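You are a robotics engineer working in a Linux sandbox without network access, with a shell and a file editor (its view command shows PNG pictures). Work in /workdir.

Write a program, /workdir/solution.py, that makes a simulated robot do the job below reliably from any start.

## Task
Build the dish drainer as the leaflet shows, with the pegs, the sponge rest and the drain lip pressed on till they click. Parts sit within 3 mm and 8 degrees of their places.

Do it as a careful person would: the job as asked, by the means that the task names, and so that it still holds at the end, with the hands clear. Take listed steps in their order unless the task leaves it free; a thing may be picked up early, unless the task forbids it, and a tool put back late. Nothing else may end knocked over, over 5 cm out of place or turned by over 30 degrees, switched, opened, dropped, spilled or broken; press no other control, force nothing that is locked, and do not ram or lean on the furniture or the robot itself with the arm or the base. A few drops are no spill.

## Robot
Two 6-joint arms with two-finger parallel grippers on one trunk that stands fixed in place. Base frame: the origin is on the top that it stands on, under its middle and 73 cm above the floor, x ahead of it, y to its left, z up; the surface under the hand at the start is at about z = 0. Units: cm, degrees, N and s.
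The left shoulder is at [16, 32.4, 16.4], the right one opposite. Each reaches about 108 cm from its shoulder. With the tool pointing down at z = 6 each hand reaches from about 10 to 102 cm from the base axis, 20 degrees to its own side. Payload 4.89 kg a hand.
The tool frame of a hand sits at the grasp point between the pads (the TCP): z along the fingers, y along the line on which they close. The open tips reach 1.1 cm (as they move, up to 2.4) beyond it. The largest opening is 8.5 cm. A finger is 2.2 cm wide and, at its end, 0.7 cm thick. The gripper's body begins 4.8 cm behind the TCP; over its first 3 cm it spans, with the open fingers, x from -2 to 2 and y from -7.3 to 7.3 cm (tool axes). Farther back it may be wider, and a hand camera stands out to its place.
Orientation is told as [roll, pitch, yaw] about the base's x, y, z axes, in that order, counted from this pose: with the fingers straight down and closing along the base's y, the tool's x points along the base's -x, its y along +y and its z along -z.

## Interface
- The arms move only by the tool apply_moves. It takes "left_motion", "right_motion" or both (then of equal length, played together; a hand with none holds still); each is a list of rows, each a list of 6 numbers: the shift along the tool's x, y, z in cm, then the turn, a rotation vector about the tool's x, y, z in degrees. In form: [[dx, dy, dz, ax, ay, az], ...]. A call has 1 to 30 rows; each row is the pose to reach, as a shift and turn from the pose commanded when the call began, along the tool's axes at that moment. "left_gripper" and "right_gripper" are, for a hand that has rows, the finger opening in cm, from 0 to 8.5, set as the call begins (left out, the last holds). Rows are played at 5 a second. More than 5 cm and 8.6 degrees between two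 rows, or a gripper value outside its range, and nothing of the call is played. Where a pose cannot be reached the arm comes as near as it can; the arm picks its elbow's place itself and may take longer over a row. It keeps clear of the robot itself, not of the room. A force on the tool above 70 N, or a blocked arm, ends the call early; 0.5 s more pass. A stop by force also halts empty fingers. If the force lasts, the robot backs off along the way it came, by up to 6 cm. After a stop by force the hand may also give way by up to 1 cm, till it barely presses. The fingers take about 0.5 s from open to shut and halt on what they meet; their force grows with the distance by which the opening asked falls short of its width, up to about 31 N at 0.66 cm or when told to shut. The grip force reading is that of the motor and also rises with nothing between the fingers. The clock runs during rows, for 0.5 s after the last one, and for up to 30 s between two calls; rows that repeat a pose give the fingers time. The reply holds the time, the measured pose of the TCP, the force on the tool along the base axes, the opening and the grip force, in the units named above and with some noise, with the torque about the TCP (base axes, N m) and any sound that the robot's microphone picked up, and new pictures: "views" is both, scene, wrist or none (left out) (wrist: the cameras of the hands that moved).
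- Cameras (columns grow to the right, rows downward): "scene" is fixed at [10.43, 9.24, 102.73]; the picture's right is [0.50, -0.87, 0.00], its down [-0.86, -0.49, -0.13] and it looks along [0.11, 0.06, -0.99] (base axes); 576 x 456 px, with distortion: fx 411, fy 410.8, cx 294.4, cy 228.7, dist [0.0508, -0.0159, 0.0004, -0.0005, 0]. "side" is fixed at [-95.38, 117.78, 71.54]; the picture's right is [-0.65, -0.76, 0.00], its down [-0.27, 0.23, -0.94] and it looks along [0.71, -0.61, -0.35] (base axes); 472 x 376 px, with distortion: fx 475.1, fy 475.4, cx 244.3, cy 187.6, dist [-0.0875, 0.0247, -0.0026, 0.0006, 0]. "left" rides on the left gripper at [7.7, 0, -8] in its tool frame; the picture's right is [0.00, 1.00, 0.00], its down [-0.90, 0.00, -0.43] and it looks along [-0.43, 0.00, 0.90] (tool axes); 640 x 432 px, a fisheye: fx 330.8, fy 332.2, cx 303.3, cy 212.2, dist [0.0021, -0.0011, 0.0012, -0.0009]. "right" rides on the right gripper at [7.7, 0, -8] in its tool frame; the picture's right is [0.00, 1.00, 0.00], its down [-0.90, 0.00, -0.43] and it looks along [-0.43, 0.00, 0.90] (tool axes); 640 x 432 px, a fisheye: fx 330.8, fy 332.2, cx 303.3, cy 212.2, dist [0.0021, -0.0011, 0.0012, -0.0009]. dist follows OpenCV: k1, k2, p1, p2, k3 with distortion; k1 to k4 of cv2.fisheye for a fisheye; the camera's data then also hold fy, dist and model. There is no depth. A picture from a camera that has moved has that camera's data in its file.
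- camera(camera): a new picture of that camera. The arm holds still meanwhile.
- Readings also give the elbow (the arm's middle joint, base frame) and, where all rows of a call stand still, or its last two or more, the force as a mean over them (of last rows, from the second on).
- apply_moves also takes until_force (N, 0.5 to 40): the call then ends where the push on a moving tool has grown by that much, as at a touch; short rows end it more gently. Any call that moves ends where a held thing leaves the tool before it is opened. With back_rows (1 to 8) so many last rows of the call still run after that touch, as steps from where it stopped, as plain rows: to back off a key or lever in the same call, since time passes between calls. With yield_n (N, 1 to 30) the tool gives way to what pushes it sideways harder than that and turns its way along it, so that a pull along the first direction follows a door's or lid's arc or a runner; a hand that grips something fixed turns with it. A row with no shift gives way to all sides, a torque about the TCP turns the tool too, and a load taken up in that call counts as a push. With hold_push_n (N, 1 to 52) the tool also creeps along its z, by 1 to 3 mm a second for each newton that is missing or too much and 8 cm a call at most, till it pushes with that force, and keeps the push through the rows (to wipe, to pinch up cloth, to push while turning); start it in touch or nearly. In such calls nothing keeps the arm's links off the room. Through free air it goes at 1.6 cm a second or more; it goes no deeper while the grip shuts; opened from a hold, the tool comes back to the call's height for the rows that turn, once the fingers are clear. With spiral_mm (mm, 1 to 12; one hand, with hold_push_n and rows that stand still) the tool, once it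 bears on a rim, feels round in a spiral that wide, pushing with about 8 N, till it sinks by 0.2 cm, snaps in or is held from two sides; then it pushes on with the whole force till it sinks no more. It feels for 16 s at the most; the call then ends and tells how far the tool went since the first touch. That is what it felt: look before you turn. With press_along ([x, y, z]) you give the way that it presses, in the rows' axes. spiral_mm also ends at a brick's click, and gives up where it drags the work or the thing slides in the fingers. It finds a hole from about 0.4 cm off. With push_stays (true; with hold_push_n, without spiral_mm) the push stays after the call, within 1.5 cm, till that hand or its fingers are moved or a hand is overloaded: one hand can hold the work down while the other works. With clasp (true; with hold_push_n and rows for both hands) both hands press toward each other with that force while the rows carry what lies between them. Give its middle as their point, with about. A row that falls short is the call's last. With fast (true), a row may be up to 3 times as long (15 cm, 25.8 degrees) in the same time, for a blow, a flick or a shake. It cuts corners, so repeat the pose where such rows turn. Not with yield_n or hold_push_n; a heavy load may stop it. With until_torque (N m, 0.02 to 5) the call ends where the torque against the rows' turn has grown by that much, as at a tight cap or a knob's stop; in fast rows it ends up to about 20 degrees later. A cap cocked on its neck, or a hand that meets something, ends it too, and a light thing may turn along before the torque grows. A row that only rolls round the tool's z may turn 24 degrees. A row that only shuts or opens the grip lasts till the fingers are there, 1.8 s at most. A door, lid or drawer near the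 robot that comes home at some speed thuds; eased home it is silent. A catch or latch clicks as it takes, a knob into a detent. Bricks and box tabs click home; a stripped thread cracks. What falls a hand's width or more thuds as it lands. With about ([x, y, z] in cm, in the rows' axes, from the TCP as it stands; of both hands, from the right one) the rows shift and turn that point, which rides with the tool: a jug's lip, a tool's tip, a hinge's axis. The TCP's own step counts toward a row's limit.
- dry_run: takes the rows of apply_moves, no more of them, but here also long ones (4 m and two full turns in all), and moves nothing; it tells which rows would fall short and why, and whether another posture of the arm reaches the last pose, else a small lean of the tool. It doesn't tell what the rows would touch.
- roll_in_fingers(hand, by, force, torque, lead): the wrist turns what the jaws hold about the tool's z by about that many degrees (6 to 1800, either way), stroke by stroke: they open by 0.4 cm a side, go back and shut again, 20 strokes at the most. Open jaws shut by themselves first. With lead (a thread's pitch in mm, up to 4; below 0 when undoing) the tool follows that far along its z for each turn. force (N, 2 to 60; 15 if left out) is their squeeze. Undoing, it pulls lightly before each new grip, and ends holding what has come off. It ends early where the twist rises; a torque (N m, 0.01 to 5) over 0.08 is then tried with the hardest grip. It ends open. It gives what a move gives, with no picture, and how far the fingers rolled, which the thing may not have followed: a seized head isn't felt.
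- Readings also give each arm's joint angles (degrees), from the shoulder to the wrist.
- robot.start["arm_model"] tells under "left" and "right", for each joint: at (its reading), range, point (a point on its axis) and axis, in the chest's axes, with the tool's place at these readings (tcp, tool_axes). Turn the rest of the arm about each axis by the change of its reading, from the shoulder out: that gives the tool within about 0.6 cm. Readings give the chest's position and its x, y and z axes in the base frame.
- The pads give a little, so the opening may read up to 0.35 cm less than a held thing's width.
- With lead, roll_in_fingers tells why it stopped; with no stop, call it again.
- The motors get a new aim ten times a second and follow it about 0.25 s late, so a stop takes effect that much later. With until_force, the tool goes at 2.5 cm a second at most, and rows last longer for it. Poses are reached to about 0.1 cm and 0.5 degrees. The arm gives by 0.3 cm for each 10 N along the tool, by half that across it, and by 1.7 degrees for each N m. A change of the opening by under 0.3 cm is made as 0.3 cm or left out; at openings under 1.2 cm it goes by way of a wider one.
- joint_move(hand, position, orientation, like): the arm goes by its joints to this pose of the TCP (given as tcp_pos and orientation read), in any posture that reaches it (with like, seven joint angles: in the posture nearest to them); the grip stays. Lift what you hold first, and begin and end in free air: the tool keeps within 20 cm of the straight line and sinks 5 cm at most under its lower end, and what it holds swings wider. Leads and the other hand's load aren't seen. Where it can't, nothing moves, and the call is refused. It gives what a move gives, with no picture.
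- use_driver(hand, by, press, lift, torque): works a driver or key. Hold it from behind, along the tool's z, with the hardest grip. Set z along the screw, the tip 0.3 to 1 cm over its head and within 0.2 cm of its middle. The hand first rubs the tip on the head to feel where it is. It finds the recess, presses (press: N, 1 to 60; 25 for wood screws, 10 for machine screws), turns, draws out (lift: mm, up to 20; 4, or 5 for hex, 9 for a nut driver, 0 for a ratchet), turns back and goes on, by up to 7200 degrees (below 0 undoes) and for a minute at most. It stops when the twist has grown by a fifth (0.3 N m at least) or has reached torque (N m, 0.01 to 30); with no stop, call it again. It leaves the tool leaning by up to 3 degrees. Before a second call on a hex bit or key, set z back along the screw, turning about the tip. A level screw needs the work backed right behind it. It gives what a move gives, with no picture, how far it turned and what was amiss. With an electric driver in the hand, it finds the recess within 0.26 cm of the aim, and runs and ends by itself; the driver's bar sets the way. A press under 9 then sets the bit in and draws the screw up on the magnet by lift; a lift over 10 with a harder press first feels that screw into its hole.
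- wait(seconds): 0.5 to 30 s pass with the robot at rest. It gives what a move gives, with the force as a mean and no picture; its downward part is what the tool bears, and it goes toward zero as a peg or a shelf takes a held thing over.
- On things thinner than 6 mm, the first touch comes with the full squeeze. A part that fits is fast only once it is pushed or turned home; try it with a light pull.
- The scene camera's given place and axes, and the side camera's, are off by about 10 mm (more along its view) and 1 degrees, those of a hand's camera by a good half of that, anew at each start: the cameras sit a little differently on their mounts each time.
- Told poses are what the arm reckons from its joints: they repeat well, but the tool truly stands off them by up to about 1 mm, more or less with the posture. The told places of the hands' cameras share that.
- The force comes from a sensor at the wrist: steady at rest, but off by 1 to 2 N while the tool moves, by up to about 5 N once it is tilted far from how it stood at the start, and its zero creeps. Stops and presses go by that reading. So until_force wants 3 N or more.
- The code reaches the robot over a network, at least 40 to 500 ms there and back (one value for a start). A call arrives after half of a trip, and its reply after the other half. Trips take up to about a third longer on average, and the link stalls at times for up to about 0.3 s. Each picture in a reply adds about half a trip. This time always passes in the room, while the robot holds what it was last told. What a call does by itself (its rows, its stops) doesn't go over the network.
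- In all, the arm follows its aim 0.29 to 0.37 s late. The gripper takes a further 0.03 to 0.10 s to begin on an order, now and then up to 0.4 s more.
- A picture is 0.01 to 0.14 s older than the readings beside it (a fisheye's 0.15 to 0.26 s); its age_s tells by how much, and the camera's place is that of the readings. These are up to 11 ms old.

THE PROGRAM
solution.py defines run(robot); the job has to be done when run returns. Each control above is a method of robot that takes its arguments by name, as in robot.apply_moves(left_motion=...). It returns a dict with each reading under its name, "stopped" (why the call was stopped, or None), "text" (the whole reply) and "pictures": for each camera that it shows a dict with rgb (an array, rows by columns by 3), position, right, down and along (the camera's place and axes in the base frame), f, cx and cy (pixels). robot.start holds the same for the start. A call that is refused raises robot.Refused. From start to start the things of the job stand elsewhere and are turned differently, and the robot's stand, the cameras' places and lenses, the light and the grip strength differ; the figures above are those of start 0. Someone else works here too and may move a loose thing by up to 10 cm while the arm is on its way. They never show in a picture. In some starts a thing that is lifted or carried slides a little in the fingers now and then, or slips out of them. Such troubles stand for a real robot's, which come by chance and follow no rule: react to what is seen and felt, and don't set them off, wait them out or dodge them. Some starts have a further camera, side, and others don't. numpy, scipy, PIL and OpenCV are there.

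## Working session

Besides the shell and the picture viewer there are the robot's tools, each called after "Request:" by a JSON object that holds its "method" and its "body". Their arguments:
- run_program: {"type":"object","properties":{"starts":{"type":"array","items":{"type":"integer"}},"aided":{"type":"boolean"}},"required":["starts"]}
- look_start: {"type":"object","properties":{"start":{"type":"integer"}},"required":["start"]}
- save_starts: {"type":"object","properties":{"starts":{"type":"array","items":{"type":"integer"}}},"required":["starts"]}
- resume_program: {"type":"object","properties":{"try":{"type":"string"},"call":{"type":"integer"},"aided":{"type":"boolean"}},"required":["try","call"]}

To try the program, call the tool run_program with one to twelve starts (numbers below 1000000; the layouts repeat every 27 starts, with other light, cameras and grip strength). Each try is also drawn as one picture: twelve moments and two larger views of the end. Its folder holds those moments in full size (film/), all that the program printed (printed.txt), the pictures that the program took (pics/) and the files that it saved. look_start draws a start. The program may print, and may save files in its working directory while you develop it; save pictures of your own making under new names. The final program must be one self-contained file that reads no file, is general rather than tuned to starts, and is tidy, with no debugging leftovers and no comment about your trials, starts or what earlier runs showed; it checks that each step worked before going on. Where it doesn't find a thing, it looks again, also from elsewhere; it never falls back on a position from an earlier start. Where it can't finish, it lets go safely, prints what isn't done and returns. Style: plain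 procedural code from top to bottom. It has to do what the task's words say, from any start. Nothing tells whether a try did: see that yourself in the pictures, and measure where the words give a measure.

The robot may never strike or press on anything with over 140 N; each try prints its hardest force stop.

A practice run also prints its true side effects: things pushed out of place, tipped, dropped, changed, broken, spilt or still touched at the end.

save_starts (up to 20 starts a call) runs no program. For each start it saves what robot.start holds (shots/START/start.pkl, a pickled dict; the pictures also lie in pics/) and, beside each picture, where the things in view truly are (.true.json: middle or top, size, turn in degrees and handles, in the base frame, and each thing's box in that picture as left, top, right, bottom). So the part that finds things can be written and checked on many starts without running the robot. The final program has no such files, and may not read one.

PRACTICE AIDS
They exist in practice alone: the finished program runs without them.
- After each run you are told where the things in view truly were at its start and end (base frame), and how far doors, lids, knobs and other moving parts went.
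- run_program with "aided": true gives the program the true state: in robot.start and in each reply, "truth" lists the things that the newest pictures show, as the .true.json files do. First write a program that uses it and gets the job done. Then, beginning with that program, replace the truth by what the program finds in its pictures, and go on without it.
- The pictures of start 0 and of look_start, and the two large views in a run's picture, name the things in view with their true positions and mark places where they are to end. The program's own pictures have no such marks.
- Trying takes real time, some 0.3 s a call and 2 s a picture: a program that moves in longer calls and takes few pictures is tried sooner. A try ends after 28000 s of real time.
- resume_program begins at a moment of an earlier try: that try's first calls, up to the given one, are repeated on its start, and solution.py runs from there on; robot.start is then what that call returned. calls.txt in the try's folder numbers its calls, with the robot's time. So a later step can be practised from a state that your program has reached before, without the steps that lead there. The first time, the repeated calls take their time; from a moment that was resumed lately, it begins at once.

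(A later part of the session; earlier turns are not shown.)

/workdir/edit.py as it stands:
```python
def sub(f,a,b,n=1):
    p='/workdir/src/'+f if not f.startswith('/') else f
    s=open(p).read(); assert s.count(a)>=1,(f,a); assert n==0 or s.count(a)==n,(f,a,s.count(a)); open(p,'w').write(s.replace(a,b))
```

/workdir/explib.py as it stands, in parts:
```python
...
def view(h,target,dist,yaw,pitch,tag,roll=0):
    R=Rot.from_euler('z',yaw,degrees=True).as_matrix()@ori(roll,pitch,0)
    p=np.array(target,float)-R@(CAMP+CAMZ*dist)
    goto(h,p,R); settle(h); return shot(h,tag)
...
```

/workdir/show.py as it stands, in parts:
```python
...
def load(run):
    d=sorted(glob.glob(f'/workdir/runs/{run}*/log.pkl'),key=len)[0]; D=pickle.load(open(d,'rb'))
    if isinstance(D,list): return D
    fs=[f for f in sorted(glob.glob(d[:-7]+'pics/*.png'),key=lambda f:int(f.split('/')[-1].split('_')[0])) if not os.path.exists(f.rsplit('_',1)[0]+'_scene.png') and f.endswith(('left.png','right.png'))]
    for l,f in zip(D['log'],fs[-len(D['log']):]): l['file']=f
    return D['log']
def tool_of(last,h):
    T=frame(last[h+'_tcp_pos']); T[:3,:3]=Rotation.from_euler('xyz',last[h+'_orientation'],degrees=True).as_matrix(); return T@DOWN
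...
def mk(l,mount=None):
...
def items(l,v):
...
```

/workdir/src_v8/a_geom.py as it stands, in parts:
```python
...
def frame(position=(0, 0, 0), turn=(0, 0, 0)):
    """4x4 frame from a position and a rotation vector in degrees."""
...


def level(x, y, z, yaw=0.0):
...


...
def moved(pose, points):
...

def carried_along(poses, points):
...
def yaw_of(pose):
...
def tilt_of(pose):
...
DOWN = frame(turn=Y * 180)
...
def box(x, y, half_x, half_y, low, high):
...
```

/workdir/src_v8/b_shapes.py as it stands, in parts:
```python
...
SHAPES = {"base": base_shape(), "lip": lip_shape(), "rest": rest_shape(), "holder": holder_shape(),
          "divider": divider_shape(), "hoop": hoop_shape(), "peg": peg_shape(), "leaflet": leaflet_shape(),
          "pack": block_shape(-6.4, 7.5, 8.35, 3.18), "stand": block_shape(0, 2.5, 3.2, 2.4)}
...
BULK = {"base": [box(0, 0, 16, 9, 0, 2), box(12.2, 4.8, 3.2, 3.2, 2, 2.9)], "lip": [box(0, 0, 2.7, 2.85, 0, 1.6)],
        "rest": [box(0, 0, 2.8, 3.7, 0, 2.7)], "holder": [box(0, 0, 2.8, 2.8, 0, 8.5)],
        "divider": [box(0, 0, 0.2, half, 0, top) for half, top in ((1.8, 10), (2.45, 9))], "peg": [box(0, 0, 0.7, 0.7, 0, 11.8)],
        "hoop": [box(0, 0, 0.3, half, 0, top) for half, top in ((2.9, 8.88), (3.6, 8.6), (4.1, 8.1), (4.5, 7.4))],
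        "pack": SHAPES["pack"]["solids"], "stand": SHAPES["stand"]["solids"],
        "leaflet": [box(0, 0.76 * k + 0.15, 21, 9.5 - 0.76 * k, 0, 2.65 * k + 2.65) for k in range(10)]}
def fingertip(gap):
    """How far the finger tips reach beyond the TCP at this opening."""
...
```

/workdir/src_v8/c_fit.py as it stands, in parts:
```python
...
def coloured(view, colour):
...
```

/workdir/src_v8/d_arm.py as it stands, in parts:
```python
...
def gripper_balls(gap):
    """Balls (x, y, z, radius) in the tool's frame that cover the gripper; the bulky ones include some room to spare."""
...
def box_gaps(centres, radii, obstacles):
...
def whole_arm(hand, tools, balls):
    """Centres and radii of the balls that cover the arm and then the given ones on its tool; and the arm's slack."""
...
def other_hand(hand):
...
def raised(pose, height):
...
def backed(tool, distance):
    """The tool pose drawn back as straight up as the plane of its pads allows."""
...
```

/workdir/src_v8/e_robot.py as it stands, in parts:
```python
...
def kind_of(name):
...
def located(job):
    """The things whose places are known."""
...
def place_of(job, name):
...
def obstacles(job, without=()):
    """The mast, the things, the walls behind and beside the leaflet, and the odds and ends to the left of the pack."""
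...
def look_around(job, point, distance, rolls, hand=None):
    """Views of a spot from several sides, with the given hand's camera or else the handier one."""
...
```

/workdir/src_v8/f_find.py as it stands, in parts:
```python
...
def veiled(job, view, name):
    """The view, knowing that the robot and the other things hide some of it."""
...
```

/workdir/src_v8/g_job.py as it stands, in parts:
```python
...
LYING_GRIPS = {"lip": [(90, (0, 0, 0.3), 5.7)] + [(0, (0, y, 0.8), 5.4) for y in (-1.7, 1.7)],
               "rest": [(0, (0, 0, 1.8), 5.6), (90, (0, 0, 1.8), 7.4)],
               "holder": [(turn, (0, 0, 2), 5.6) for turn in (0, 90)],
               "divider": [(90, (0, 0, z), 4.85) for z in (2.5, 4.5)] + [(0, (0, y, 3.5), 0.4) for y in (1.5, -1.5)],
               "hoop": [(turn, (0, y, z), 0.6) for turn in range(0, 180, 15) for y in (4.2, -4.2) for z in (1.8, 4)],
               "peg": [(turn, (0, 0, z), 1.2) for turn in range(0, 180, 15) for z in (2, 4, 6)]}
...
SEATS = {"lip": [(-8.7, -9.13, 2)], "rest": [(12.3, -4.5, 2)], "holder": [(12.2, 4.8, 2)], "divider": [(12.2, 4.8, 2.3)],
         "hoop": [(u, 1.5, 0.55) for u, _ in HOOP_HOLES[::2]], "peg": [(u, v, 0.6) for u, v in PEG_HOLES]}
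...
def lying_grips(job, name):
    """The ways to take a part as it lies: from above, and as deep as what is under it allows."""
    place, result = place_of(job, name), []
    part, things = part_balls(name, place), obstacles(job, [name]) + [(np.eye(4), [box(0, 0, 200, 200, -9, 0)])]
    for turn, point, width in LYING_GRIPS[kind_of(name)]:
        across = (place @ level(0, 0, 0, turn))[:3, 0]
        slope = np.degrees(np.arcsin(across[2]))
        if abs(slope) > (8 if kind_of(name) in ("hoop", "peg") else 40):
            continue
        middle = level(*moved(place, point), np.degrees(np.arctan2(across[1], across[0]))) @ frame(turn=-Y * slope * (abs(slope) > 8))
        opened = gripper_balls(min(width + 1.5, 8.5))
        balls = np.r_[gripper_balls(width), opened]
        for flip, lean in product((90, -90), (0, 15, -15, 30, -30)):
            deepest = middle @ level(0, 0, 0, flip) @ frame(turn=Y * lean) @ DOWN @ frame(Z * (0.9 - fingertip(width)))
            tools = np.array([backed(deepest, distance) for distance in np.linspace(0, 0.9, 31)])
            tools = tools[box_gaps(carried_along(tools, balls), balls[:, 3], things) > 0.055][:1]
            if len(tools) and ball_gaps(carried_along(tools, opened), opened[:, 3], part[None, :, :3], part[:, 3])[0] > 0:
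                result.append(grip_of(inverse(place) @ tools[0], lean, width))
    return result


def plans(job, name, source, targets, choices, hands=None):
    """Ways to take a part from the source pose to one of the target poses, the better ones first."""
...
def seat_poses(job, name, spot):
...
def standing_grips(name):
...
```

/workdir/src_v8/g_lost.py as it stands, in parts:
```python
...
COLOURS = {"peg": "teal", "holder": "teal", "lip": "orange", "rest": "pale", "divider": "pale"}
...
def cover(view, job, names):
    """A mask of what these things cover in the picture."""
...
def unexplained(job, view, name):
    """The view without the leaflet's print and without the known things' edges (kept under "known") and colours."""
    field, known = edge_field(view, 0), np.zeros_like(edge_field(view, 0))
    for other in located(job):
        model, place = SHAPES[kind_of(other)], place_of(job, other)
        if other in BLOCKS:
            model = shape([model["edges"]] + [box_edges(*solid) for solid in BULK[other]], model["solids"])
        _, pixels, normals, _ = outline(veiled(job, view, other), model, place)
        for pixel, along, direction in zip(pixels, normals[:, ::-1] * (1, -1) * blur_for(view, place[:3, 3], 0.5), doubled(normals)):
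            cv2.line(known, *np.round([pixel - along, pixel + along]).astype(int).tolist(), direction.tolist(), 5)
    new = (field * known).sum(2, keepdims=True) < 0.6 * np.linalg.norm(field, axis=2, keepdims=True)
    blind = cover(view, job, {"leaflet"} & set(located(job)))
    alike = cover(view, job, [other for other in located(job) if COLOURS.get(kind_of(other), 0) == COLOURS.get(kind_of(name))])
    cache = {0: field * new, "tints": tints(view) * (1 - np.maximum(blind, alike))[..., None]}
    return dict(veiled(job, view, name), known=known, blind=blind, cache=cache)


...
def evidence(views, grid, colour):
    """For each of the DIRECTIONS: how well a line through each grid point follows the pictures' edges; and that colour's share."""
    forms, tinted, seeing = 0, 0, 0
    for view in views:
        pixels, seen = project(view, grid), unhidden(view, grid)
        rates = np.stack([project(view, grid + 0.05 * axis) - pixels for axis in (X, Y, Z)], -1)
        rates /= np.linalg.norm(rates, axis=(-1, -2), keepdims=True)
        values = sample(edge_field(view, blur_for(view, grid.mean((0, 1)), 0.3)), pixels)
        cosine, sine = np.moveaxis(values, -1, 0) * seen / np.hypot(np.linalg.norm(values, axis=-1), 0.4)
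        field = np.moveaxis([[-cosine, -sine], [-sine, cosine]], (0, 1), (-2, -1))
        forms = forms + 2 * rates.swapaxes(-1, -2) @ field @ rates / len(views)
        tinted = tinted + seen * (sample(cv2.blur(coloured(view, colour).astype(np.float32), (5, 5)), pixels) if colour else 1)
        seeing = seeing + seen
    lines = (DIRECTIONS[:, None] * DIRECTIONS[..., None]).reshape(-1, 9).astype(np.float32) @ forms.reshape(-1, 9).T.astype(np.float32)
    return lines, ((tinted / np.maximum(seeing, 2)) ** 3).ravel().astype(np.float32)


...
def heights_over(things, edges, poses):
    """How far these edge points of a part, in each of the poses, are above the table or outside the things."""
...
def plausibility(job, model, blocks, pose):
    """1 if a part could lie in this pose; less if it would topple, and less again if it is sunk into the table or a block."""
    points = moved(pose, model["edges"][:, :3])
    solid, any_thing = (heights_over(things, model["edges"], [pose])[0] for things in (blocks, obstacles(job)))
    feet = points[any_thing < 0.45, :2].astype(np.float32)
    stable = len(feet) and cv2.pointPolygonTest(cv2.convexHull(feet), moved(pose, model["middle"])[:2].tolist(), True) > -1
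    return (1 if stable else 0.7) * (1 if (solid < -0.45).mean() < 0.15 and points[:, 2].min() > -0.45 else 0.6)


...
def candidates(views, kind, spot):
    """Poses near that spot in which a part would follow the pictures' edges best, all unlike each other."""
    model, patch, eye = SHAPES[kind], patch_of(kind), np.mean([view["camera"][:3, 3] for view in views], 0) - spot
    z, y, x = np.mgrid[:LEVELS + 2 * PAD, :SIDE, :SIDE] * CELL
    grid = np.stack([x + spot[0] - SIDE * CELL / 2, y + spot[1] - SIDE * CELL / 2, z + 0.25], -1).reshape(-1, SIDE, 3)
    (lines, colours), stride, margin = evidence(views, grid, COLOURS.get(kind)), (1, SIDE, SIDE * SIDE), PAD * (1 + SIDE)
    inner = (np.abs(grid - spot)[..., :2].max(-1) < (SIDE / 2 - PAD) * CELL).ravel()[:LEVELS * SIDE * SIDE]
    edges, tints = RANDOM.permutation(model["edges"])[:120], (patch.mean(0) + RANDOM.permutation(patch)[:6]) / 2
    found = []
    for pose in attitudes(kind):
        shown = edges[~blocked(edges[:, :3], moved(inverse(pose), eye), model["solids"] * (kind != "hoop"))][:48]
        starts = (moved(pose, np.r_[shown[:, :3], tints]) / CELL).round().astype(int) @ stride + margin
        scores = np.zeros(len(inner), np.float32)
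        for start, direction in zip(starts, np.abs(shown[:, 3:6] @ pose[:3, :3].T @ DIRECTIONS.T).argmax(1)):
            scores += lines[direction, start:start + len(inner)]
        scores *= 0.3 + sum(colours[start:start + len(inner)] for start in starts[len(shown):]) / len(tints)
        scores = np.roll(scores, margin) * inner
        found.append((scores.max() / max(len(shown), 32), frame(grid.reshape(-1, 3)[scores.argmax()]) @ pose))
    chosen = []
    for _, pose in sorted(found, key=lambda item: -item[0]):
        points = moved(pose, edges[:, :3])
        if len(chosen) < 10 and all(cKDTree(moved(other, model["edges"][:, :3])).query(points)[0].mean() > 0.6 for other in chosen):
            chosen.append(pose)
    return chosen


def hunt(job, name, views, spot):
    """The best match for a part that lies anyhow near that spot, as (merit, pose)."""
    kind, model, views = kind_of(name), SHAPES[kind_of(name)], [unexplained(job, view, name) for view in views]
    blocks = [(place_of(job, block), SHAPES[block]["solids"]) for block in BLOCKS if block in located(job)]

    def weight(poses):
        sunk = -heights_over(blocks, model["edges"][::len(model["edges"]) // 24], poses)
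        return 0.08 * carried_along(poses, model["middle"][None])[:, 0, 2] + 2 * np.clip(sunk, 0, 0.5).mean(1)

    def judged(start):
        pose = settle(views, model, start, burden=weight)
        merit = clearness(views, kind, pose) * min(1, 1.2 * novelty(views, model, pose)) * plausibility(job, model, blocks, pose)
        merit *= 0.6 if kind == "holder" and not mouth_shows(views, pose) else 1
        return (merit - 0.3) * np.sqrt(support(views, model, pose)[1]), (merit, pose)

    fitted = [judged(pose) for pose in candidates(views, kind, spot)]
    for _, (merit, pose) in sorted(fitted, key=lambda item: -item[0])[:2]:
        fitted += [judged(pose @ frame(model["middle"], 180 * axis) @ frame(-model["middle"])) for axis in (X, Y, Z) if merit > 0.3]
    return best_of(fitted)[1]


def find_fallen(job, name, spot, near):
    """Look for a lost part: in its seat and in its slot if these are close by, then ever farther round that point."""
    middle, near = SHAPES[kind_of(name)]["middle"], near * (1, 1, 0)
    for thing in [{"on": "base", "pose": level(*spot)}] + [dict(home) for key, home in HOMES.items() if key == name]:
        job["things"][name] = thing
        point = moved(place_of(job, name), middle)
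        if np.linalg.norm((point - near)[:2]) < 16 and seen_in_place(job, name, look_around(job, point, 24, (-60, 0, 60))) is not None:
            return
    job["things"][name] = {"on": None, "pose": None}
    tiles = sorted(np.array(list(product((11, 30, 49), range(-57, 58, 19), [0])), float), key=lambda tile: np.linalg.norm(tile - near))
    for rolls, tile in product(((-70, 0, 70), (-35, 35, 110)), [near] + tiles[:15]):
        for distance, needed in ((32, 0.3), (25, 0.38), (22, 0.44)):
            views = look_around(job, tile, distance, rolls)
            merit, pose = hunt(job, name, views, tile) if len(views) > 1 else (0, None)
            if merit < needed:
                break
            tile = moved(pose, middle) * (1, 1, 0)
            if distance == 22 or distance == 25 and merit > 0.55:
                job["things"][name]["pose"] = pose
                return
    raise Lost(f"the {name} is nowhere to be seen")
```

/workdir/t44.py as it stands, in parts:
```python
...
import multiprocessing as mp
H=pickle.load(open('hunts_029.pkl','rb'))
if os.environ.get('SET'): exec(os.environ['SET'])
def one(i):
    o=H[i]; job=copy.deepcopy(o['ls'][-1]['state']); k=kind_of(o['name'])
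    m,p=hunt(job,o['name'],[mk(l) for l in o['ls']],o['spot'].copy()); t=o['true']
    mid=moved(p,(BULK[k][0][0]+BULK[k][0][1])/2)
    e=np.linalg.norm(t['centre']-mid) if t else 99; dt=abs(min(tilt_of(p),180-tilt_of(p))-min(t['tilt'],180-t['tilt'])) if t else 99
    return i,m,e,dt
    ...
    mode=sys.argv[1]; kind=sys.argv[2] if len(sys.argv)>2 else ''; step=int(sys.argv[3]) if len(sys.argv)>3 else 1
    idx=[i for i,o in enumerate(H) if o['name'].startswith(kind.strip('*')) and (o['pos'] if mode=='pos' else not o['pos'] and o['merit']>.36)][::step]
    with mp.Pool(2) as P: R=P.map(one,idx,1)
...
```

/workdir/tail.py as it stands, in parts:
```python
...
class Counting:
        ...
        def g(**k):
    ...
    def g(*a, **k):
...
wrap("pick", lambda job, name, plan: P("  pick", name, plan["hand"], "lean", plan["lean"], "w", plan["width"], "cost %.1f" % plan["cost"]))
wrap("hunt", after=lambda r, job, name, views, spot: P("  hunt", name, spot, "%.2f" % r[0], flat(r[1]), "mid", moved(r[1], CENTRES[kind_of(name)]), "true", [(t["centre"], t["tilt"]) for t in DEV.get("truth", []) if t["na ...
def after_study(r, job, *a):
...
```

View /workdir/v/a.png

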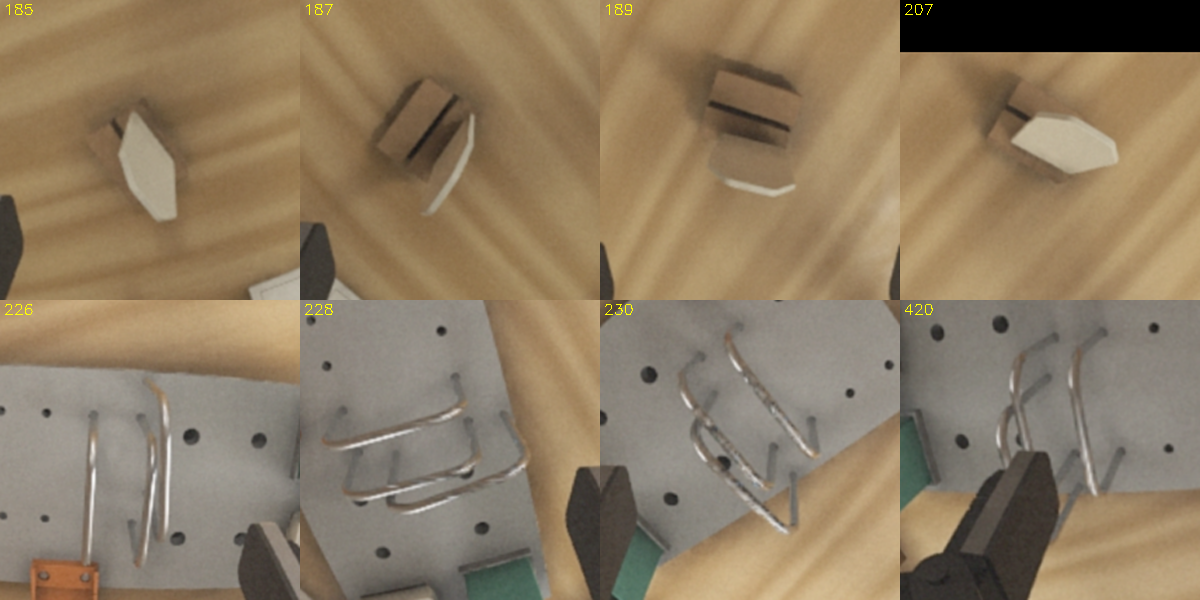

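```bash
cd /workdir && cat src/d_arm.py; ls runs/030_start19; grep -n "" runs/030_start19/calls.txt | sed -n 183,190p | cut -c1-700
```

```text
# ---------------------------------------------------------------- the arms and the room

FEET = {"left": np.array([6, 42, 0.0]), "right": np.array([6, -42, 0.0])}
INWARD = {"left": -1, "right": 1}
UPPER_ARM, FOREARM = 42.5, 39.2
MAST = [box(-4, 0, 8.5, 4.5, 0, 14), box(-8, 0, 7, 3, 0, 120)]
NO_LOAD = np.zeros((0, 4))


def gripper_balls(gap):
    """Balls (x, y, z, radius) in the tool's frame that cover the gripper; the bulky ones include some room to spare."""
    tip, half = fingertip(gap), gap / 2
    balls = [(0, 0, -11, 4.8), (0, 0, -15, 4.8), (5, 0, -10.5, 3), (7.9, 1, -9.3, 3), (7.9, -1, -9.3, 3)]
    for side in (1, -1):
        balls += [(x, side * (half + 0.38), tip - z, 0.38) for x in (-0.75, 0, 0.75) for z in (0.38, 1.1, 1.8)]
        balls += [(x, side * (half + 0.75), tip - z, 0.8) for x in (-0.5, 0.5) for z in (2.5, 3.5)]
        balls += [(0, side * (half + 1.4), tip - 5.4, 2.1), (0, side * (half / 2 + 3), -6.8, 2.6)]
    return np.array(balls)


def arm_model(hand, tools):
    """For each tool pose: balls that cover the arm, how far it is from its limits (cm), its heading and its last joint's angle."""
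    side, shoulder = INWARD[hand], FEET[hand] + 16.4 * Z
    axis = tools[:, :3, 2]
    wrist = tools[:, :3, 3] - 24.2 * axis
    out = np.linalg.norm((wrist - shoulder)[:, :2], axis=1)
    heading = np.arctan2(*(wrist - shoulder).T[1::-1]) - side * np.arcsin(np.minimum(1, 13.4 / out))
    ahead = np.c_[np.cos(heading), np.sin(heading), 0 * heading]
    leftward = np.cross(Z, ahead)
    inward = side * leftward
    link = unit(np.cross(axis, leftward))
    knuckle = wrist - 10 * link - 13.4 * inward
    span = np.linalg.norm(knuckle - shoulder, axis=1)
    swing = np.arccos(np.clip((span ** 2 + UPPER_ARM ** 2 - FOREARM ** 2) / (2 * span * UPPER_ARM), -1, 1))
    lean = np.arctan2(((knuckle - shoulder) * ahead).sum(1), (knuckle - shoulder)[:, 2]) - swing
    elbow = shoulder + UPPER_ARM * (np.sin(lean)[:, None] * ahead + np.cos(lean)[:, None] * Z)
    roll = np.arctan2((tools[:, :3, 1] * link).sum(1), (tools[:, :3, 1] * np.cross(link, axis)).sum(1))
    limbs = [(shoulder - 12 * Z + 0 * elbow, shoulder + 0 * elbow, 6, 3), (shoulder + 13.2 * inward, elbow + 13.2 * inward, 8.6, 8),
             (elbow, knuckle, 6, 9), (knuckle - inward, knuckle + 13.4 * inward, 5, 4),
             (wrist - 12 * link, wrist, 5, 4), (wrist - 2 * axis, wrist + 6 * axis, 4.5, 3)]
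    return {"centres": np.stack([a + t * (b - a) for a, b, _, count in limbs for t in np.linspace(0, 1, count)], 1),
            "radii": np.concatenate([[radius] * count for _, _, radius, count in limbs]),
            "slack": np.min([span - 16.3, (80.3 - span) / 2, out - 15, (171 - np.degrees(np.abs(roll))) / 5,
                             20 * (0.92 - np.abs((axis * leftward).sum(1)))], axis=0),
            "heading": np.degrees(heading), "roll": np.degrees(roll)}


def ball_gaps(centres, radii, others, other_radii):
    distances = np.linalg.norm(centres[:, :, None] - others[:, None], axis=-1)
    return (distances - radii[:, None] - other_radii).min((1, 2))


def box_gaps(centres, radii, obstacles):
    least = np.full(len(centres), np.inf)
    for pose, solids in obstacles:
        local = moved(inverse(pose), centres)
        for low, high in solids:
            beyond = np.maximum(low - local, local - high)
            distances = np.linalg.norm(np.maximum(beyond, 0), axis=-1) + np.minimum(beyond.max(-1), 0)
            least = np.minimum(least, (distances - radii).min(1))
    return least


def whole_arm(hand, tools, balls):
    """Centres and radii of the balls that cover the arm and then the given ones on its tool; and the arm's slack."""
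    arm = arm_model(hand, tools)
    return np.concatenate([arm["centres"], carried_along(tools, balls)], 1), np.r_[arm["radii"], balls[:, 3]], arm["slack"]


def clearance(hand, tools, gap, obstacles, other_tool, load=NO_LOAD):
    """For each tool pose, how much room the arm, its gripper and its load have (cm; below zero: none)."""
    balls = np.r_[gripper_balls(gap), load]
    centres, radii, slack = whole_arm(hand, np.array(tools), balls)
    hand_part = slice(-len(balls) - 3, None)
    return np.min([slack, box_gaps(centres[:, 3:], radii[3:], obstacles), (centres[..., 2] - radii)[:, 3:].min(1),
                   ball_gaps(centres[:, hand_part], radii[hand_part], centres[:, :11], radii[:11]),
                   ball_gaps(centres, radii, *whole_arm(other_hand(hand), other_tool[None], gripper_balls(8.5))[:2]) - 0.5], axis=0)


def other_hand(hand):
    return HANDS[hand == "left"]


def straight(start, end, step=4.4):
    """Poses from start (left out) to end, each within one row of the last."""
    turn = Rotation.from_matrix(end[:3, :3] @ start[:3, :3].T).as_rotvec(degrees=True)
    shift = end[:3, 3] - start[:3, 3]
    count = int(np.ceil(max(np.linalg.norm(shift) / step, np.linalg.norm(turn) / 7.8, 1)))
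    return [turned(frame(shift * t) @ start, turn * t) for t in np.arange(1, count + 1) / count]


def turned(pose, turn):
    """The pose turned where it stands, about the base's axes."""
    return frame(pose[:3, 3], turn) @ frame(-pose[:3, 3]) @ pose


def raised(pose, height):
    return frame(Z * height) @ pose


def backed(tool, distance):
    """The tool pose drawn back as straight up as the plane of its pads allows."""
    return frame(distance * unit(Z - tool[2, 1] * tool[:3, 1])) @ tool


def crossing(hand, start, end, bow):
    """A way between two poses that keeps the last joint in its range; bow 0 is straight, 1 an arc round the arm's foot."""
    a, b = start[:3, 3] - FEET[hand], end[:3, 3] - FEET[hand]
    bearings = [np.arctan2(p[1], p[0]) for p in (a, b)]
    rolls = arm_model(hand, np.array([start, end]))["roll"]
    wanted = np.degrees(bearings[1] - bearings[0]) - (rolls[1] - rolls[0])
    across = [np.degrees(np.arctan2(pose[1, 1], pose[0, 1])) for pose in (start, end)]
    spin = wanted + wrapped(across[1] - across[0] - wanted)
    rest = Rotation.from_matrix(turned(end, -Z * spin)[:3, :3] @ start[:3, :3].T).as_rotvec(degrees=True)
    t = np.linspace(0, 1, 60)
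    bearing, out = np.interp(t, (0, 1), bearings), np.interp(t, (0, 1), [np.hypot(*p[:2]) for p in (a, b)])
    points = a + np.outer(t, b - a)
    points[:, :2] += bow * (np.c_[out * np.cos(bearing), out * np.sin(bearing)] - points[:, :2])
    pace = np.linalg.norm(np.diff(points, axis=0), axis=1).max() * 59
    count = int(np.ceil(max(pace / 4.4, (abs(spin) + np.linalg.norm(rest)) / 7.8, 1)))
    way = []
    for share in np.arange(1, count + 1) / count:
        pose = turned(turned(start, rest * share), Z * spin * share)
        pose[:3, 3] = FEET[hand] + [np.interp(share, t, column) for column in points.T]
        way.append(pose)
    return way


def route(hand, start, end, gap, obstacles, other_tool, load=NO_LOAD):
    """The lowest way up, across and down that passes things at a good distance, else the best; with the room that it lacks."""
    def room(poses):
        return clearance(hand, poses, gap, obstacles, other_tool, load).min()

    needed, enough, balls = min(0, room([start])), min(1.5, room([start, end]) - 0.05), np.r_[gripper_balls(gap), load]
    low, high = sorted((start[2, 3], end[2, 3]))
    heights = [(height, height) for height in high + np.array([0, 2, 4, 6, 8, 11, 14, 20, 28])]
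    heights[1:1] = [(max(start[2, 3], height), max(end[2, 3], height)) for height in np.arange(low + 8, high, 12)]
    heights += [(height, height) for height in np.r_[np.arange(low + 8, high, 8), low + 5, low + 2] if height < high]
    found = []
    for leaving, arriving in heights:
        first, last = raised(start, leaving - start[2, 3]), raised(end, arriving - end[2, 3])
        for bow in (0, 1, 0.5, 1.6):
            across = np.array([first] + crossing(hand, first, last, bow))
            way = straight(start, first) + list(across) + [last] + straight(last, end) + [end]
            smooth = np.abs(np.diff(arm_model(hand, np.array([start] + way))["roll"])).max() < 90
            least = room(way) if smooth else -99
            passing = box_gaps(carried_along(np.r_[across, (across[1:] + across[:-1]) / 2], balls), balls[:, 3], obstacles)
            fault = 100 * max(enough - least, 0) + (np.maximum(2.5 - passing, 0) ** 2).sum()
            if fault == 0:
                return needed - least, way
            found.append((-fault - 0.02 * leaving, (needed - least, way)))
    return best_of(found)[1]
calls.txt
film
film.png
full.txt
log.pkl
pics
printed.txt
solution.py
183:183 603.1 s apply_moves
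184:184 604.9 s apply_moves
185:185 606.6 s apply_moves
186:186 608.5 s apply_moves
187:187 609.7 s apply_moves
188:188 610.9 s apply_moves
189:189 612.1 s apply_moves
190:190 613.3 s apply_moves
```

View /workdir/runs/030_start19/film.png

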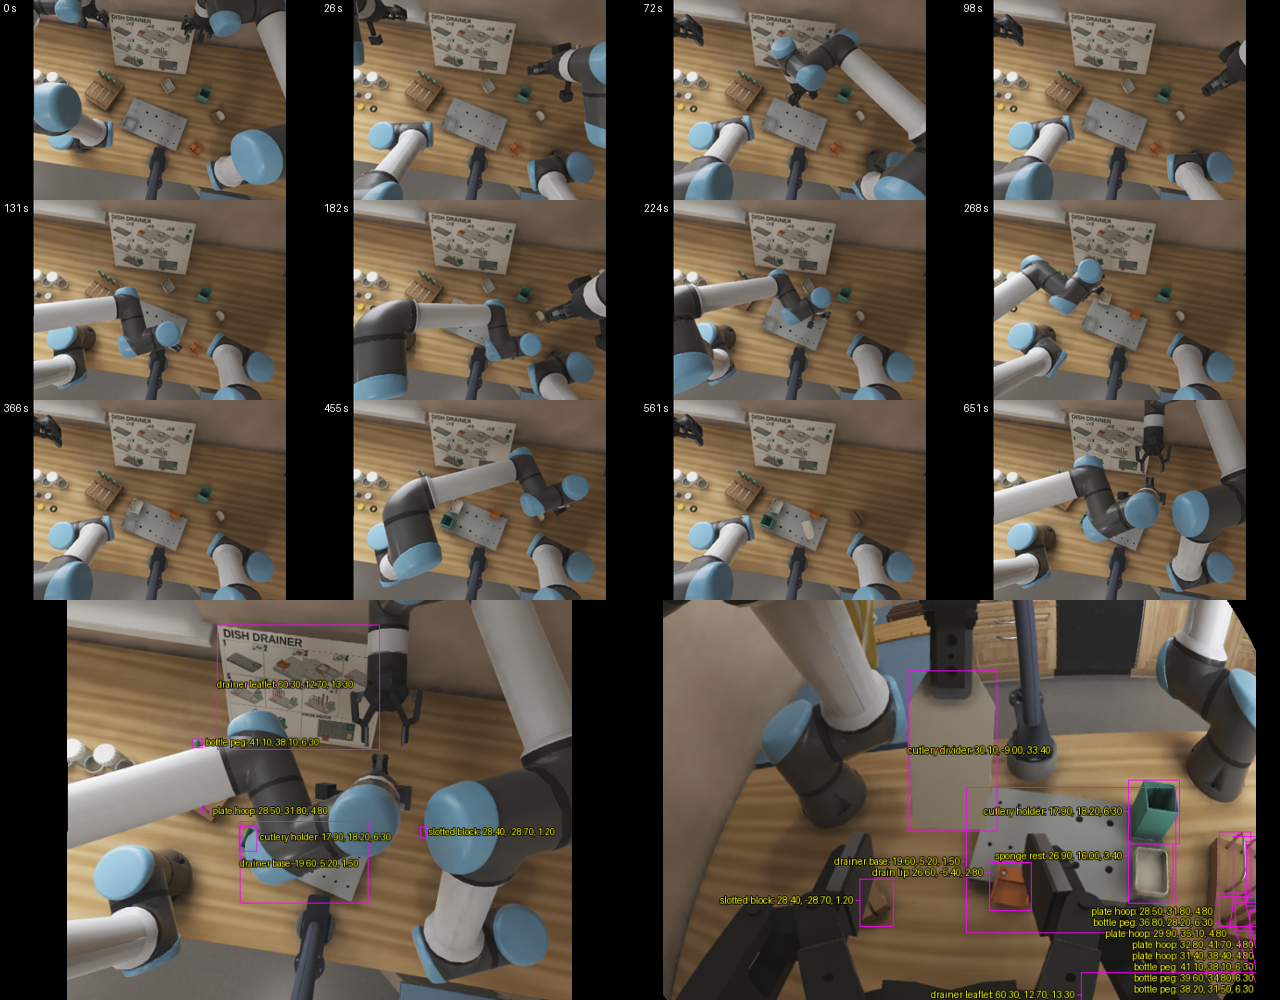

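```bash
cd /workdir && cat > t45.py <<'EOF'
from show import *
D=pickle.load(open('runs/030_start19/log.pkl','rb'))
l=D['log'][-1]; print(l['call'],l['tag'])
L=tool_of(l['last'],'left'); R=tool_of(l['last'],'right'); print(L[:3,3],R[:3,3])
job=l['state']; job['last']=l['last']
L=frame(np.array([27.42,-8.13,38.57])-L[:3,3])@L
def gaps(L,R):
    a,ra,_=whole_arm('left',L[None],gripper_balls(.4)); b,rb,_=whole_arm('right',R[None],gripper_balls(6.4))
    d=np.linalg.norm(a[0][:,None]-b[0][None],axis=-1)-ra[:,None]-rb; d2=d.copy(); d2[31:,31:]=99
    return d2.min().round(1), np.unravel_index(d2.argmin(),d.shape), d[31:,31:].min().round(1)
for back in (0,2,4,6,7,8): print(back,(R@frame(-Z*back))[:3,3],gaps(L,R@frame(-Z*back)))
print(l['last']['left_joint angles'],l['last']['right_joint angles'])
EOF
python t45.py; grep -a "^\[186\|^\[187" runs/030_start19/full.txt | cut -c1-600
```

```text
182 hand_over/study_held divider
[26.09 -7.84 41.29] [33.01 -9.12 32.15]
0 [33.01 -9.12 32.15] (np.float64(5.5), (np.int64(30), np.int64(10)), np.float64(5.2))
2 [34.789 -8.848 33.022] (np.float64(4.5), (np.int64(32), np.int64(10)), np.float64(5.7))
4 [36.568 -8.575 33.895] (np.float64(3.6), (np.int64(32), np.int64(10)), np.float64(6.6))
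6 [38.347 -8.303 34.767] (np.float64(2.7), (np.int64(32), np.int64(10)), np.float64(7.9))
7 [39.236 -8.167 35.203] (np.float64(2.4), (np.int64(32), np.int64(10)), np.float64(8.6))
8 [40.126 -8.031 35.639] (np.float64(2.1), (np.int64(32), np.int64(10)), np.float64(9.4))
[62.3, -4.2, 0.0, 93.7, 110.1, 109.3, -26.5] [23.9, 21.5, 0.0, 74.8, 33.0, 76.3, 18.9]
[186  606.6]     r {} p [38.69, -8.25, 34.97] F [3.3, 0.7, 0.4] gap 6.4 |   OUT-OF-REACH , 77.7, 18.1] right_elbow: [24.69, -33.4, 53.59] right hand out of reach, approached as far as the arm can: row 5 (row 5: the arm would meet the other arm; short by 0.3 cm and 0.0 degrees) right joints allow a turn about the tool's z of: [150.0, -190.0] chest 
[186  608.5] TROUBLE divider in follow the right hand did not get through: out of reach
[186  608.5]   >> recover  cpu 196
[187  608.5]     l {} p [27.42, -8.13, 38.57] F [1.1, 0.0, -0.9] gap 0.36 |   OUT-OF-REACH .8, 109.1, -28.9] left_elbow: [4.21, 43.82, 58.8] left hand out of reach, approached as far as the arm can: row 1 (row 1: the arm would meet the other arm; short by 4.4 cm and 0.0 degrees) right_tcp_pos: [38.68, -8.24, 34.97] right_orientation: [-22.9, 61.5, -
[187  609.7] TROUBLE divider in follow the left hand did not get through: out of reach
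[187  609.7]   >> recover  cpu 196
```

```bash
cd /workdir && cat > t46.py <<'EOF'
from show import *
import copy
D=pickle.load(open('runs/030_start4/log.pkl','rb'))
c,n,st=[s for s in D['states'] if s[1]=='divider'][1]
job=copy.deepcopy(st); job['last']=[l for l in D['log'] if l['call']<=c][-1]['last']
name='divider'; spot=SEATS['divider'][0]
src=place_of(job,name); G=lying_grips(job,name); print(len(G),[(g['lean'],g['pose'][:3,3].round(1)) for g in G])
targets=seat_poses(job,name,spot); choices=standing_grips(name)
givers=[other_hand(h) for h in job['hands'] if any(next(plans(job,name,t,[t],choices,[h]),None) for t in targets)]; print(givers)
print([(p['hand'],p['lean'],p['cost']) for p in plans(job,name,src,[raised(src,10)],G,givers)])
EOF
python t46.py
python - <<'EOF'
from edit import sub
sub('g_job.py','for flip, lean in product((90, -90), (0, 15, -15, 30, -30)):','for flip, lean in product((90, -90), range(-45, 46, 15)):')
sub('g_job.py','"divider": [(90, (0, 0, z), 4.85) for z in (2.5, 4.5)]','"divider": [(90, (0, 0, z), 4.85) for z in (1.2, 2.5, 4.5)]')
EOF
cat dev.py | head -8; python t46.py
```

```text
0 []
['left', 'right']
[]
import os
os.environ['OMP_NUM_THREADS']='1'; os.environ['OPENBLAS_NUM_THREADS']='1'
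import pickle,glob,time,sys
for f in sorted(glob.glob('/workdir/src/*.py')): exec(compile(open(f).read(),f,'exec'))
from mont import mont
from lay import layout
np.set_printoptions(precision=3,suppress=True,linewidth=170)
def draw(view,items,pad=25,size=400,gam=.75,full=False):
0 []
['left', 'right']
[]
```

```bash
cd /workdir && cat >> t46.py <<'EOF'
place=src; print(place.round(2))
things={n:[(place_of(job,n),BULK[kind_of(n)])] for n in located(job) if n!=name}; things['table']=[(np.eye(4), [box(0, 0, 200, 200, -9, 0)])]
for turn, point, width in LYING_GRIPS['divider'][:3]:
    across = (place @ level(0, 0, 0, turn))[:3, 0]; slope = np.degrees(np.arcsin(across[2]))
    middle = level(*moved(place, point), np.degrees(np.arctan2(across[1], across[0])))
    opened = gripper_balls(min(width + 1.5, 8.5)); balls = np.r_[gripper_balls(width), opened]
    for lean in (0,30,45,-30,-45):
        deepest = middle @ level(0, 0, 0, 90) @ frame(turn=Y * lean) @ DOWN @ frame(Z * (0.9 - fingertip(width)))
        t=np.array([backed(deepest,.9)])
        print(point,lean,{n:round(float(g),2) for n,th in things.items() if (g:=box_gaps(carried_along(t,balls),balls[:,3],th)[0])<.1})
EOF
python t46.py; python t41.py 030_start4 "[159,161,163]" "(27.9,-16.4,0)" 14
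```

```text
0 []
['left', 'right']
[]
[[ -0.01   0.82   0.57  25.04]
 [  0.03  -0.57   0.82 -20.54]
 [  1.     0.02  -0.02   0.41]
 [  0.     0.     0.     1.  ]]
(0, 0, 1.2) 0 {'base': -0.6, 'holder': -2.39}
(0, 0, 1.2) 30 {'base': -0.6, 'holder': -2.1, 'table': 0.08}
(0, 0, 1.2) 45 {'base': -0.59, 'holder': -1.72, 'table': 0.01}
(0, 0, 1.2) -30 {'base': -0.61, 'holder': -0.25, 'table': 0.08}
(0, 0, 1.2) -45 {'base': -0.67, 'table': 0.01}
(0, 0, 2.5) 0 {'base': -0.5, 'holder': -2.3}
(0, 0, 2.5) 30 {'base': -0.5, 'holder': -1.95, 'table': 0.05}
(0, 0, 2.5) 45 {'base': -0.54, 'holder': -1.54, 'table': -0.02}
(0, 0, 2.5) -30 {'base': -0.51, 'holder': -1.53, 'table': 0.05}
(0, 0, 2.5) -45 {'base': -0.6, 'holder': -0.55, 'table': -0.02}
(0, 0, 4.5) 0 {'base': -0.36, 'holder': -2.15}
(0, 0, 4.5) 30 {'base': -0.36, 'holder': -1.19, 'table': 0.0}
(0, 0, 4.5) 45 {'base': -0.59, 'holder': -0.31, 'table': -0.07}
(0, 0, 4.5) -30 {'base': -0.39, 'holder': -2.38, 'table': 0.0}
(0, 0, 4.5) -45 {'base': -0.59, 'holder': -1.89, 'table': -0.07}
```

View /workdir/v/a.png

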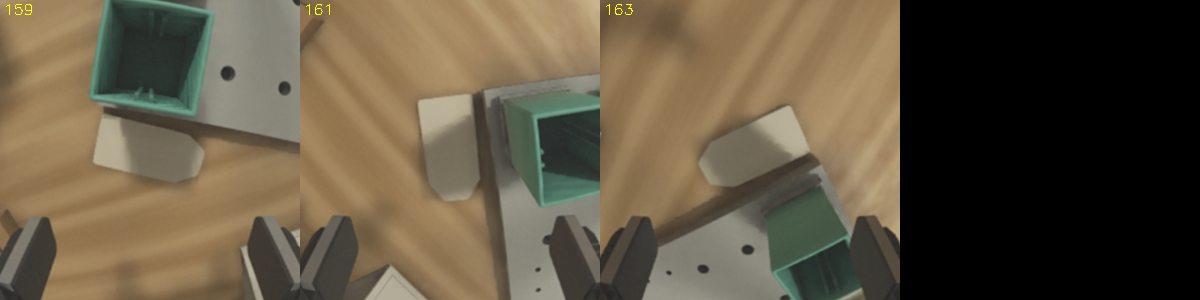

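```bash
cd /workdir && cp src_v8/g_job.py src/g_job.py && sed -i "s/open('hunts_029.pkl','rb')/open('hunts_%s.pkl'%os.environ.get('H','029'),'rb')/" t44.py && time H=030 python t44.py pos
```

```text
 1 holder: 85>85 e0.1/0 | 84>83 e0.1/0 | 
 10 rest: 79>78 e0.1/0 | 81>81 e0.1/0 | 
 10 divider: 84>84 e0.1/0 | 85>85 e0.1/0 | 
 12 lip: 92>90 e0.1/0 | 90>89 e0.1/0 | 
 12 divider: 85>84 e0.1/0 | 77>76 e0.1/0 | 
 19 rest: 51>51 e0.2/0 | 59>59 e0.1/0 | 
 19 divider: 94>94 e0.0/0 | 85>85 e0.1/0 | 
 21 lip: 89>88 e0.0/0 | 86>85 e0.1/0 | 
 22 holder: 86>86 e0.1/0 | 81>80 e0.1/0 | 
 22 divider: 38>31 X | 6>3 X | 
 23 lip: 82>82 e0.1/0 | 79>78 e0.1/0 | 90>88 e0.1/0 | 89>89 e0.1/0 | 
 23 divider: 83>82 e0.0/0 | 82>82 e0.0/0 | 
 25 lip: 88>87 e0.1/0 | 88>88 e0.1/0 | 
 25 hoop 3: 71>70 e0.1/1 | 60>60 e0.1/0 | 
 26 holder: 82>81 e0.1/0 | 65>65 e0.1/0 | 
 26 hoop 3: 53>39 e2.7/86 | 25>48 e0.1/89 | 32>86 e0.1/0 | 22>39 e0.1/89 | 43>40 e0.8/88 | 41>41 e0.2/89 | 41>41 e1.1/87 | 85>18 X | 42>43 e0.1/89 | 47>46 e0.1/89 | 
 4 rest: 88>86 e0.2/5 | 83>82 e0.1/0 | 
 4 divider: 91>91 e0.0/0 | 85>84 e0.1/0 | 93>93 e0.0/0 | 85>87 e0.1/0 | 93>92 e0.1/0 | 87>86 e0.1/1 | 92>91 e0.0/0 | 85>85 e0.1/0 | 91>91 e0.1/0 | 84>83 e0.1/0 | 95>94 e0.1/0 | 84>82 e0.1/1 | 90>89 e0.0/0 | 88>88 e0.1/0 | 92>92 e0.0/0 | 90>88 e0.1/0 | 93>92 e0.0/0 | 86>86 e0.1/0 | 
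 6 holder: 79>78 e0.0/0 | 74>74 e0.0/0 | 
 6 hoop 3: 67>66 e0.2/1 | 72>72 e0.1/1 | 75>75 X | 75>74 X | 
 8 holder: 86>29 e0.8/81 | 81>80 e0.1/0 | 
 8 hoop 3: 77>77 e0.1/0 | 65>65 e0.1/0 | 
good 57 of 72 mean merit 0.75
real	7m52.329s
user	15m19.120s
sys	0m6.632s
```

```bash
cd /workdir && python - <<'EOF'
from edit import sub
sub('g_lost.py','''    chosen = []
    for _, pose in sorted(found, key=lambda item: -item[0]):
        points = moved(pose, edges[:, :3])
        if len(chosen) < 10 and all(cKDTree(moved(other, model["edges"][:, :3])).query(points)[0].mean() > 0.6 for other in chosen):
            chosen.append(pose)
    return chosen
''','''    chosen = []
    for count, most_tilt in ((3, 1), (12, 181)):
        for _, pose in sorted(found, key=lambda item: -item[0]):
            points = moved(pose, edges[:, :3])
            if len(chosen) < count and tilt_of(pose) < most_tilt and all(
                    cKDTree(moved(other, model["edges"][:, :3])).query(points)[0].mean() > 0.6 for other in chosen):
                chosen.append(pose)
    return chosen
''')
sub('g_lost.py','"""Poses near that spot in which a part would follow the pictures\' edges best, all unlike each other."""','"""Poses near that spot in which a part would follow the pictures\' edges best, all unlike each other; the first three upright."""')
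sub('g_lost.py','''def hunt(job, name, views, spot):
    """The best match for a part that lies anyhow near that spot, as (merit, pose)."""''','''def hunt(job, name, views, spot, hints):
    """The best match for a part that lies anyhow near that spot, or about as hinted, as (merit, pose)."""''')
sub('g_lost.py','''    fitted = [judged(pose) for pose in candidates(views, kind, spot)]
    for _, (merit, pose) in sorted(fitted, key=lambda item: -item[0])[:2]:
        fitted += [judged(pose @ frame(model["middle"], 180 * axis) @ frame(-model["middle"])) for axis in (X, Y, Z) if merit > 0.3]
''','''    fitted = [judged(pose) for pose in hints + candidates(views, kind, spot)]
    turns = [180 * X, 180 * Y, 180 * Z] + [90 * X, -90 * X] * (kind in ("hoop", "holder"))
    for _, (merit, pose) in sorted(fitted, key=lambda item: -item[0])[:2]:
        fitted += [judged(pose @ frame(model["middle"], turn) @ frame(-model["middle"])) for turn in turns if merit > 0.24]
''')
sub('g_lost.py','''        for distance, needed in ((32, 0.3), (25, 0.38), (22, 0.44)):
            views = look_around(job, tile, distance, rolls)
            merit, pose = hunt(job, name, views, tile) if len(views) > 1 else (0, None)
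            if merit < needed:
                break
            tile = moved(pose, middle) * (1, 1, 0)
''','''        hints = []
        for distance, needed in ((32, 0.3), (25, 0.38), (22, 0.44)):
            views = look_around(job, tile, distance, rolls)
            merit, pose = hunt(job, name, views, tile, hints) if len(views) > 1 else (0, None)
            if merit < needed:
                break
            tile, hints = moved(pose, middle) * (1, 1, 0), [pose]
''')
sub('g_lost.py','''    """1 if a part could lie in this pose; less if it would topple, and less again if it is sunk into the table or a block."""
    points = moved(pose, model["edges"][:, :3])
    solid, any_thing = (heights_over(things, model["edges"], [pose])[0] for things in (blocks, obstacles(job)))
''','''    """1 if a part could lie in this pose; less if it would topple, and less again if it is sunk into the table, a wall or a block."""
    points, (room, *known) = moved(pose, model["edges"][:, :3]), obstacles(job)
    solid, any_thing = (heights_over(things, model["edges"], [pose])[0] for things in (blocks + [room], known))
''')
EOF
sed -i "s/o\['spot'\].copy());/o['spot'].copy(),[]);/" t44.py; sed -i 's/lambda r, job, name, views, spot: P("  hunt"/lambda r, job, name, views, spot, *a: P("  hunt"/' tail.py
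sed -i "s/idx=\[i for i,o in enumerate(H) if /idx=[i for i,o in enumerate(H) if o['run'].endswith(os.environ.get('R','')) and /" t44.py
time H=030 R=22 python t44.py pos divider;  H=030 R=26 python t44.py pos hoop
```

```text
 22 divider: 38>40 X | 6>83 e0.0/0 | 
good 1 of 2 mean merit 0.62

 26 hoop 3: 53>79 e0.1/0 | 25>66 e0.1/0 | 32>86 e0.1/0 | 22>52 e0.2/0 | 43>79 e0.1/0 | 41>69 e0.1/0 | 41>76 e0.1/0 | 85>85 e0.1/0 | 42>63 e0.1/0 | 47>69 e0.1/0 | 
good 10 of 10 mean merit 0.73
real	0m12.866s
user	0m24.448s
sys	0m0.496s
```

```bash
cd /workdir && cat > t47.py <<'EOF'
from show import *
import copy
H=pickle.load(open('hunts_030.pkl','rb'))
o=[o for o in H if o['run'].endswith('22') and o['name']=='divider'][0]
job=copy.deepcopy(o['ls'][-1]['state']); name=kind='divider'
true=level(32.5,-13.9,2.4,-75)
views=[unexplained(job,mk(l),name) for l in o['ls']]
for p in candidates(views,kind,o['spot'].copy()): print(moved(p,SHAPES[kind]['middle']).round(1),round(tilt_of(p)),round(yaw_of(p)))
for yaw in (-75,15):
    true=level(32.5,-13.9,2.4,yaw); m,p=hunt(job,name,[mk(l) for l in o['ls']],o['spot'].copy(),[true]); print(m,p[:3,3],tilt_of(p))
EOF
python t47.py
```

```text
[19.4  1.1  5.2] 0 120
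[18.8  1.1  5.2] 0 -84
[22.4  1.6  6.2] 0 -96
[20.4  0.6  2.6] 90 90
[20.8  1.1  2.6] 90 102
[20.4  1.6  3.1] 90 -54
[19.4  1.6  3.2] 90 -66
[21.8  1.6  3.7] 90 102
[21.8  1.6  3.9] 90 -66
[22.4  1.6  3.6] 90 102
[20.8  1.1  3.1] 90 78
[20.4  1.6  2.6] 90 90
0.6792404 [ 32.518 -13.879   2.339] 0.4829567439307251
0.67988086 [ 32.517 -13.879   2.338] 0.4887688089402432
```

```bash
cd /workdir && grep -n '"blind"' src/*.py; python - <<'EOF'
from edit import sub
sub('g_lost.py','''    return dict(veiled(job, view, name), known=known, blind=blind, cache=cache)''','''    telling = 1 - 0.5 * cover(view, job, ["base"] * (COLOURS.get(kind_of(name)) == "pale"))
    return dict(veiled(job, view, name), known=known, blind=blind, telling=telling, cache=cache)''')
sub('g_lost.py','''cv2.blur(coloured(view, colour).astype(np.float32), (5, 5))''','''cv2.blur(coloured(view, colour) * view["telling"], (5, 5))''')
EOF
python t47.py; H=030 R=19 python t44.py pos; H=030 R=10 python t44.py pos
```

```text
src/a_geom.py:160:    if "blind" in view:
src/a_geom.py:161:        seen &= sample(view["blind"], pixels).reshape(seen.shape) < 0.5
[ 31.8 -13.4   8.8] 0 120
[ 32.4 -13.9   7.8] 0 -60
[ 31.8 -13.9   7.8] 0 96
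[20.8  0.1  2.6] 90 90
[21.4  0.6  2.6] 90 102
[21.4  1.1  2.4] 90 114
[21.4  0.1  3.5] 75 100
[21.8  1.6  2.1] 90 114
[22.8  1.1  2.7] 105 85
[18.8  0.6  2.4] 90 -78
[21.4  1.6  2.1] 90 102
[ 32.8 -14.4   6.4] 60 69
0.6792404 [ 32.518 -13.879   2.339] 0.4829567439307251
0.67988086 [ 32.517 -13.879   2.338] 0.4887688089402432

 19 rest: 51>51 e0.2/0 | 59>59 e0.1/0 | 
 19 divider: 94>94 e0.0/0 | 85>33 X | 
good 3 of 4 mean merit 0.60

 10 rest: 79>78 e0.1/0 | 81>81 e0.1/1 | 
 10 divider: 84>84 e0.1/0 | 85>84 e0.1/0 | 
good 4 of 4 mean merit 0.82
```

```bash
cd /workdir && cat > t48.py <<'EOF'
from show import *
import copy
H=pickle.load(open('hunts_030.pkl','rb'))
S=[o for o in H if o['run'].endswith('22') and o['name']=='divider'][:1]+[o for o in H if o['run'].endswith('19')]
_u=unexplained
for w in (0.25,0.4):
  def unexplained(job,view,name):
    v=_u(job,view,name); v['telling']=1-(1-v['telling'])*2*w; return v
  for o in S:
    job=copy.deepcopy(o['ls'][-1]['state']); name=kind=o['name']; views=[unexplained(job,mk(l),name) for l in o['ls']]; r=[]
    for _ in range(3):
        r.append([i for i,p in enumerate(candidates(views,kind,o['spot'].copy())) if np.linalg.norm(moved(p,SHAPES[kind]['middle'])-o['true']['centre'])<1.3 and abs(min(tilt_of(p),180-tilt_of(p))-min(o['true']['tilt'],180-o['true']['tilt']))<20])
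    print(w,o['run'],name,r)
EOF
python t48.py
```

```text
0.25 030_start22 divider [[1], [0, 1], [0, 1]]
0.25 030_start19 rest [[3, 4, 5, 6, 8, 9, 10, 11], [3, 4, 5, 6, 7, 8, 10, 11], [3, 4, 5, 6, 7, 8, 9, 10, 11]]
0.25 030_start19 rest [[3, 4, 5, 6, 7, 8, 9, 10, 11], [4, 5, 6, 7, 8, 9, 10, 11], [4, 5, 6, 7, 8, 9, 10, 11]]
0.25 030_start19 divider [[3, 4, 5, 6, 10], [3, 4, 5, 6, 7, 8, 9], [3, 4, 6, 7, 9]]
0.25 030_start19 divider [[3, 4, 5, 6, 7, 9], [3, 4, 5, 9, 10, 11], [3, 4, 5, 8, 9]]
0.4 030_start22 divider [[0, 1], [0, 2], [0, 1, 2]]
0.4 030_start19 rest [[3, 4, 5, 6, 7, 8, 10], [4, 5, 6, 7, 8, 9, 10, 11], [4, 5, 6, 7, 8, 9, 10, 11]]
0.4 030_start19 rest [[4, 5, 6, 7, 8, 9, 10, 11], [3, 4, 5, 6, 7, 8, 9, 10, 11], [3, 4, 5, 6, 7, 8, 9, 10, 11]]
0.4 030_start19 divider [[3, 4, 5, 6, 7, 10], [3, 4, 5, 6, 7, 8, 9], [3, 4, 5, 6, 7, 10, 11]]
0.4 030_start19 divider [[3], [3, 4, 6], [3, 4]]
```

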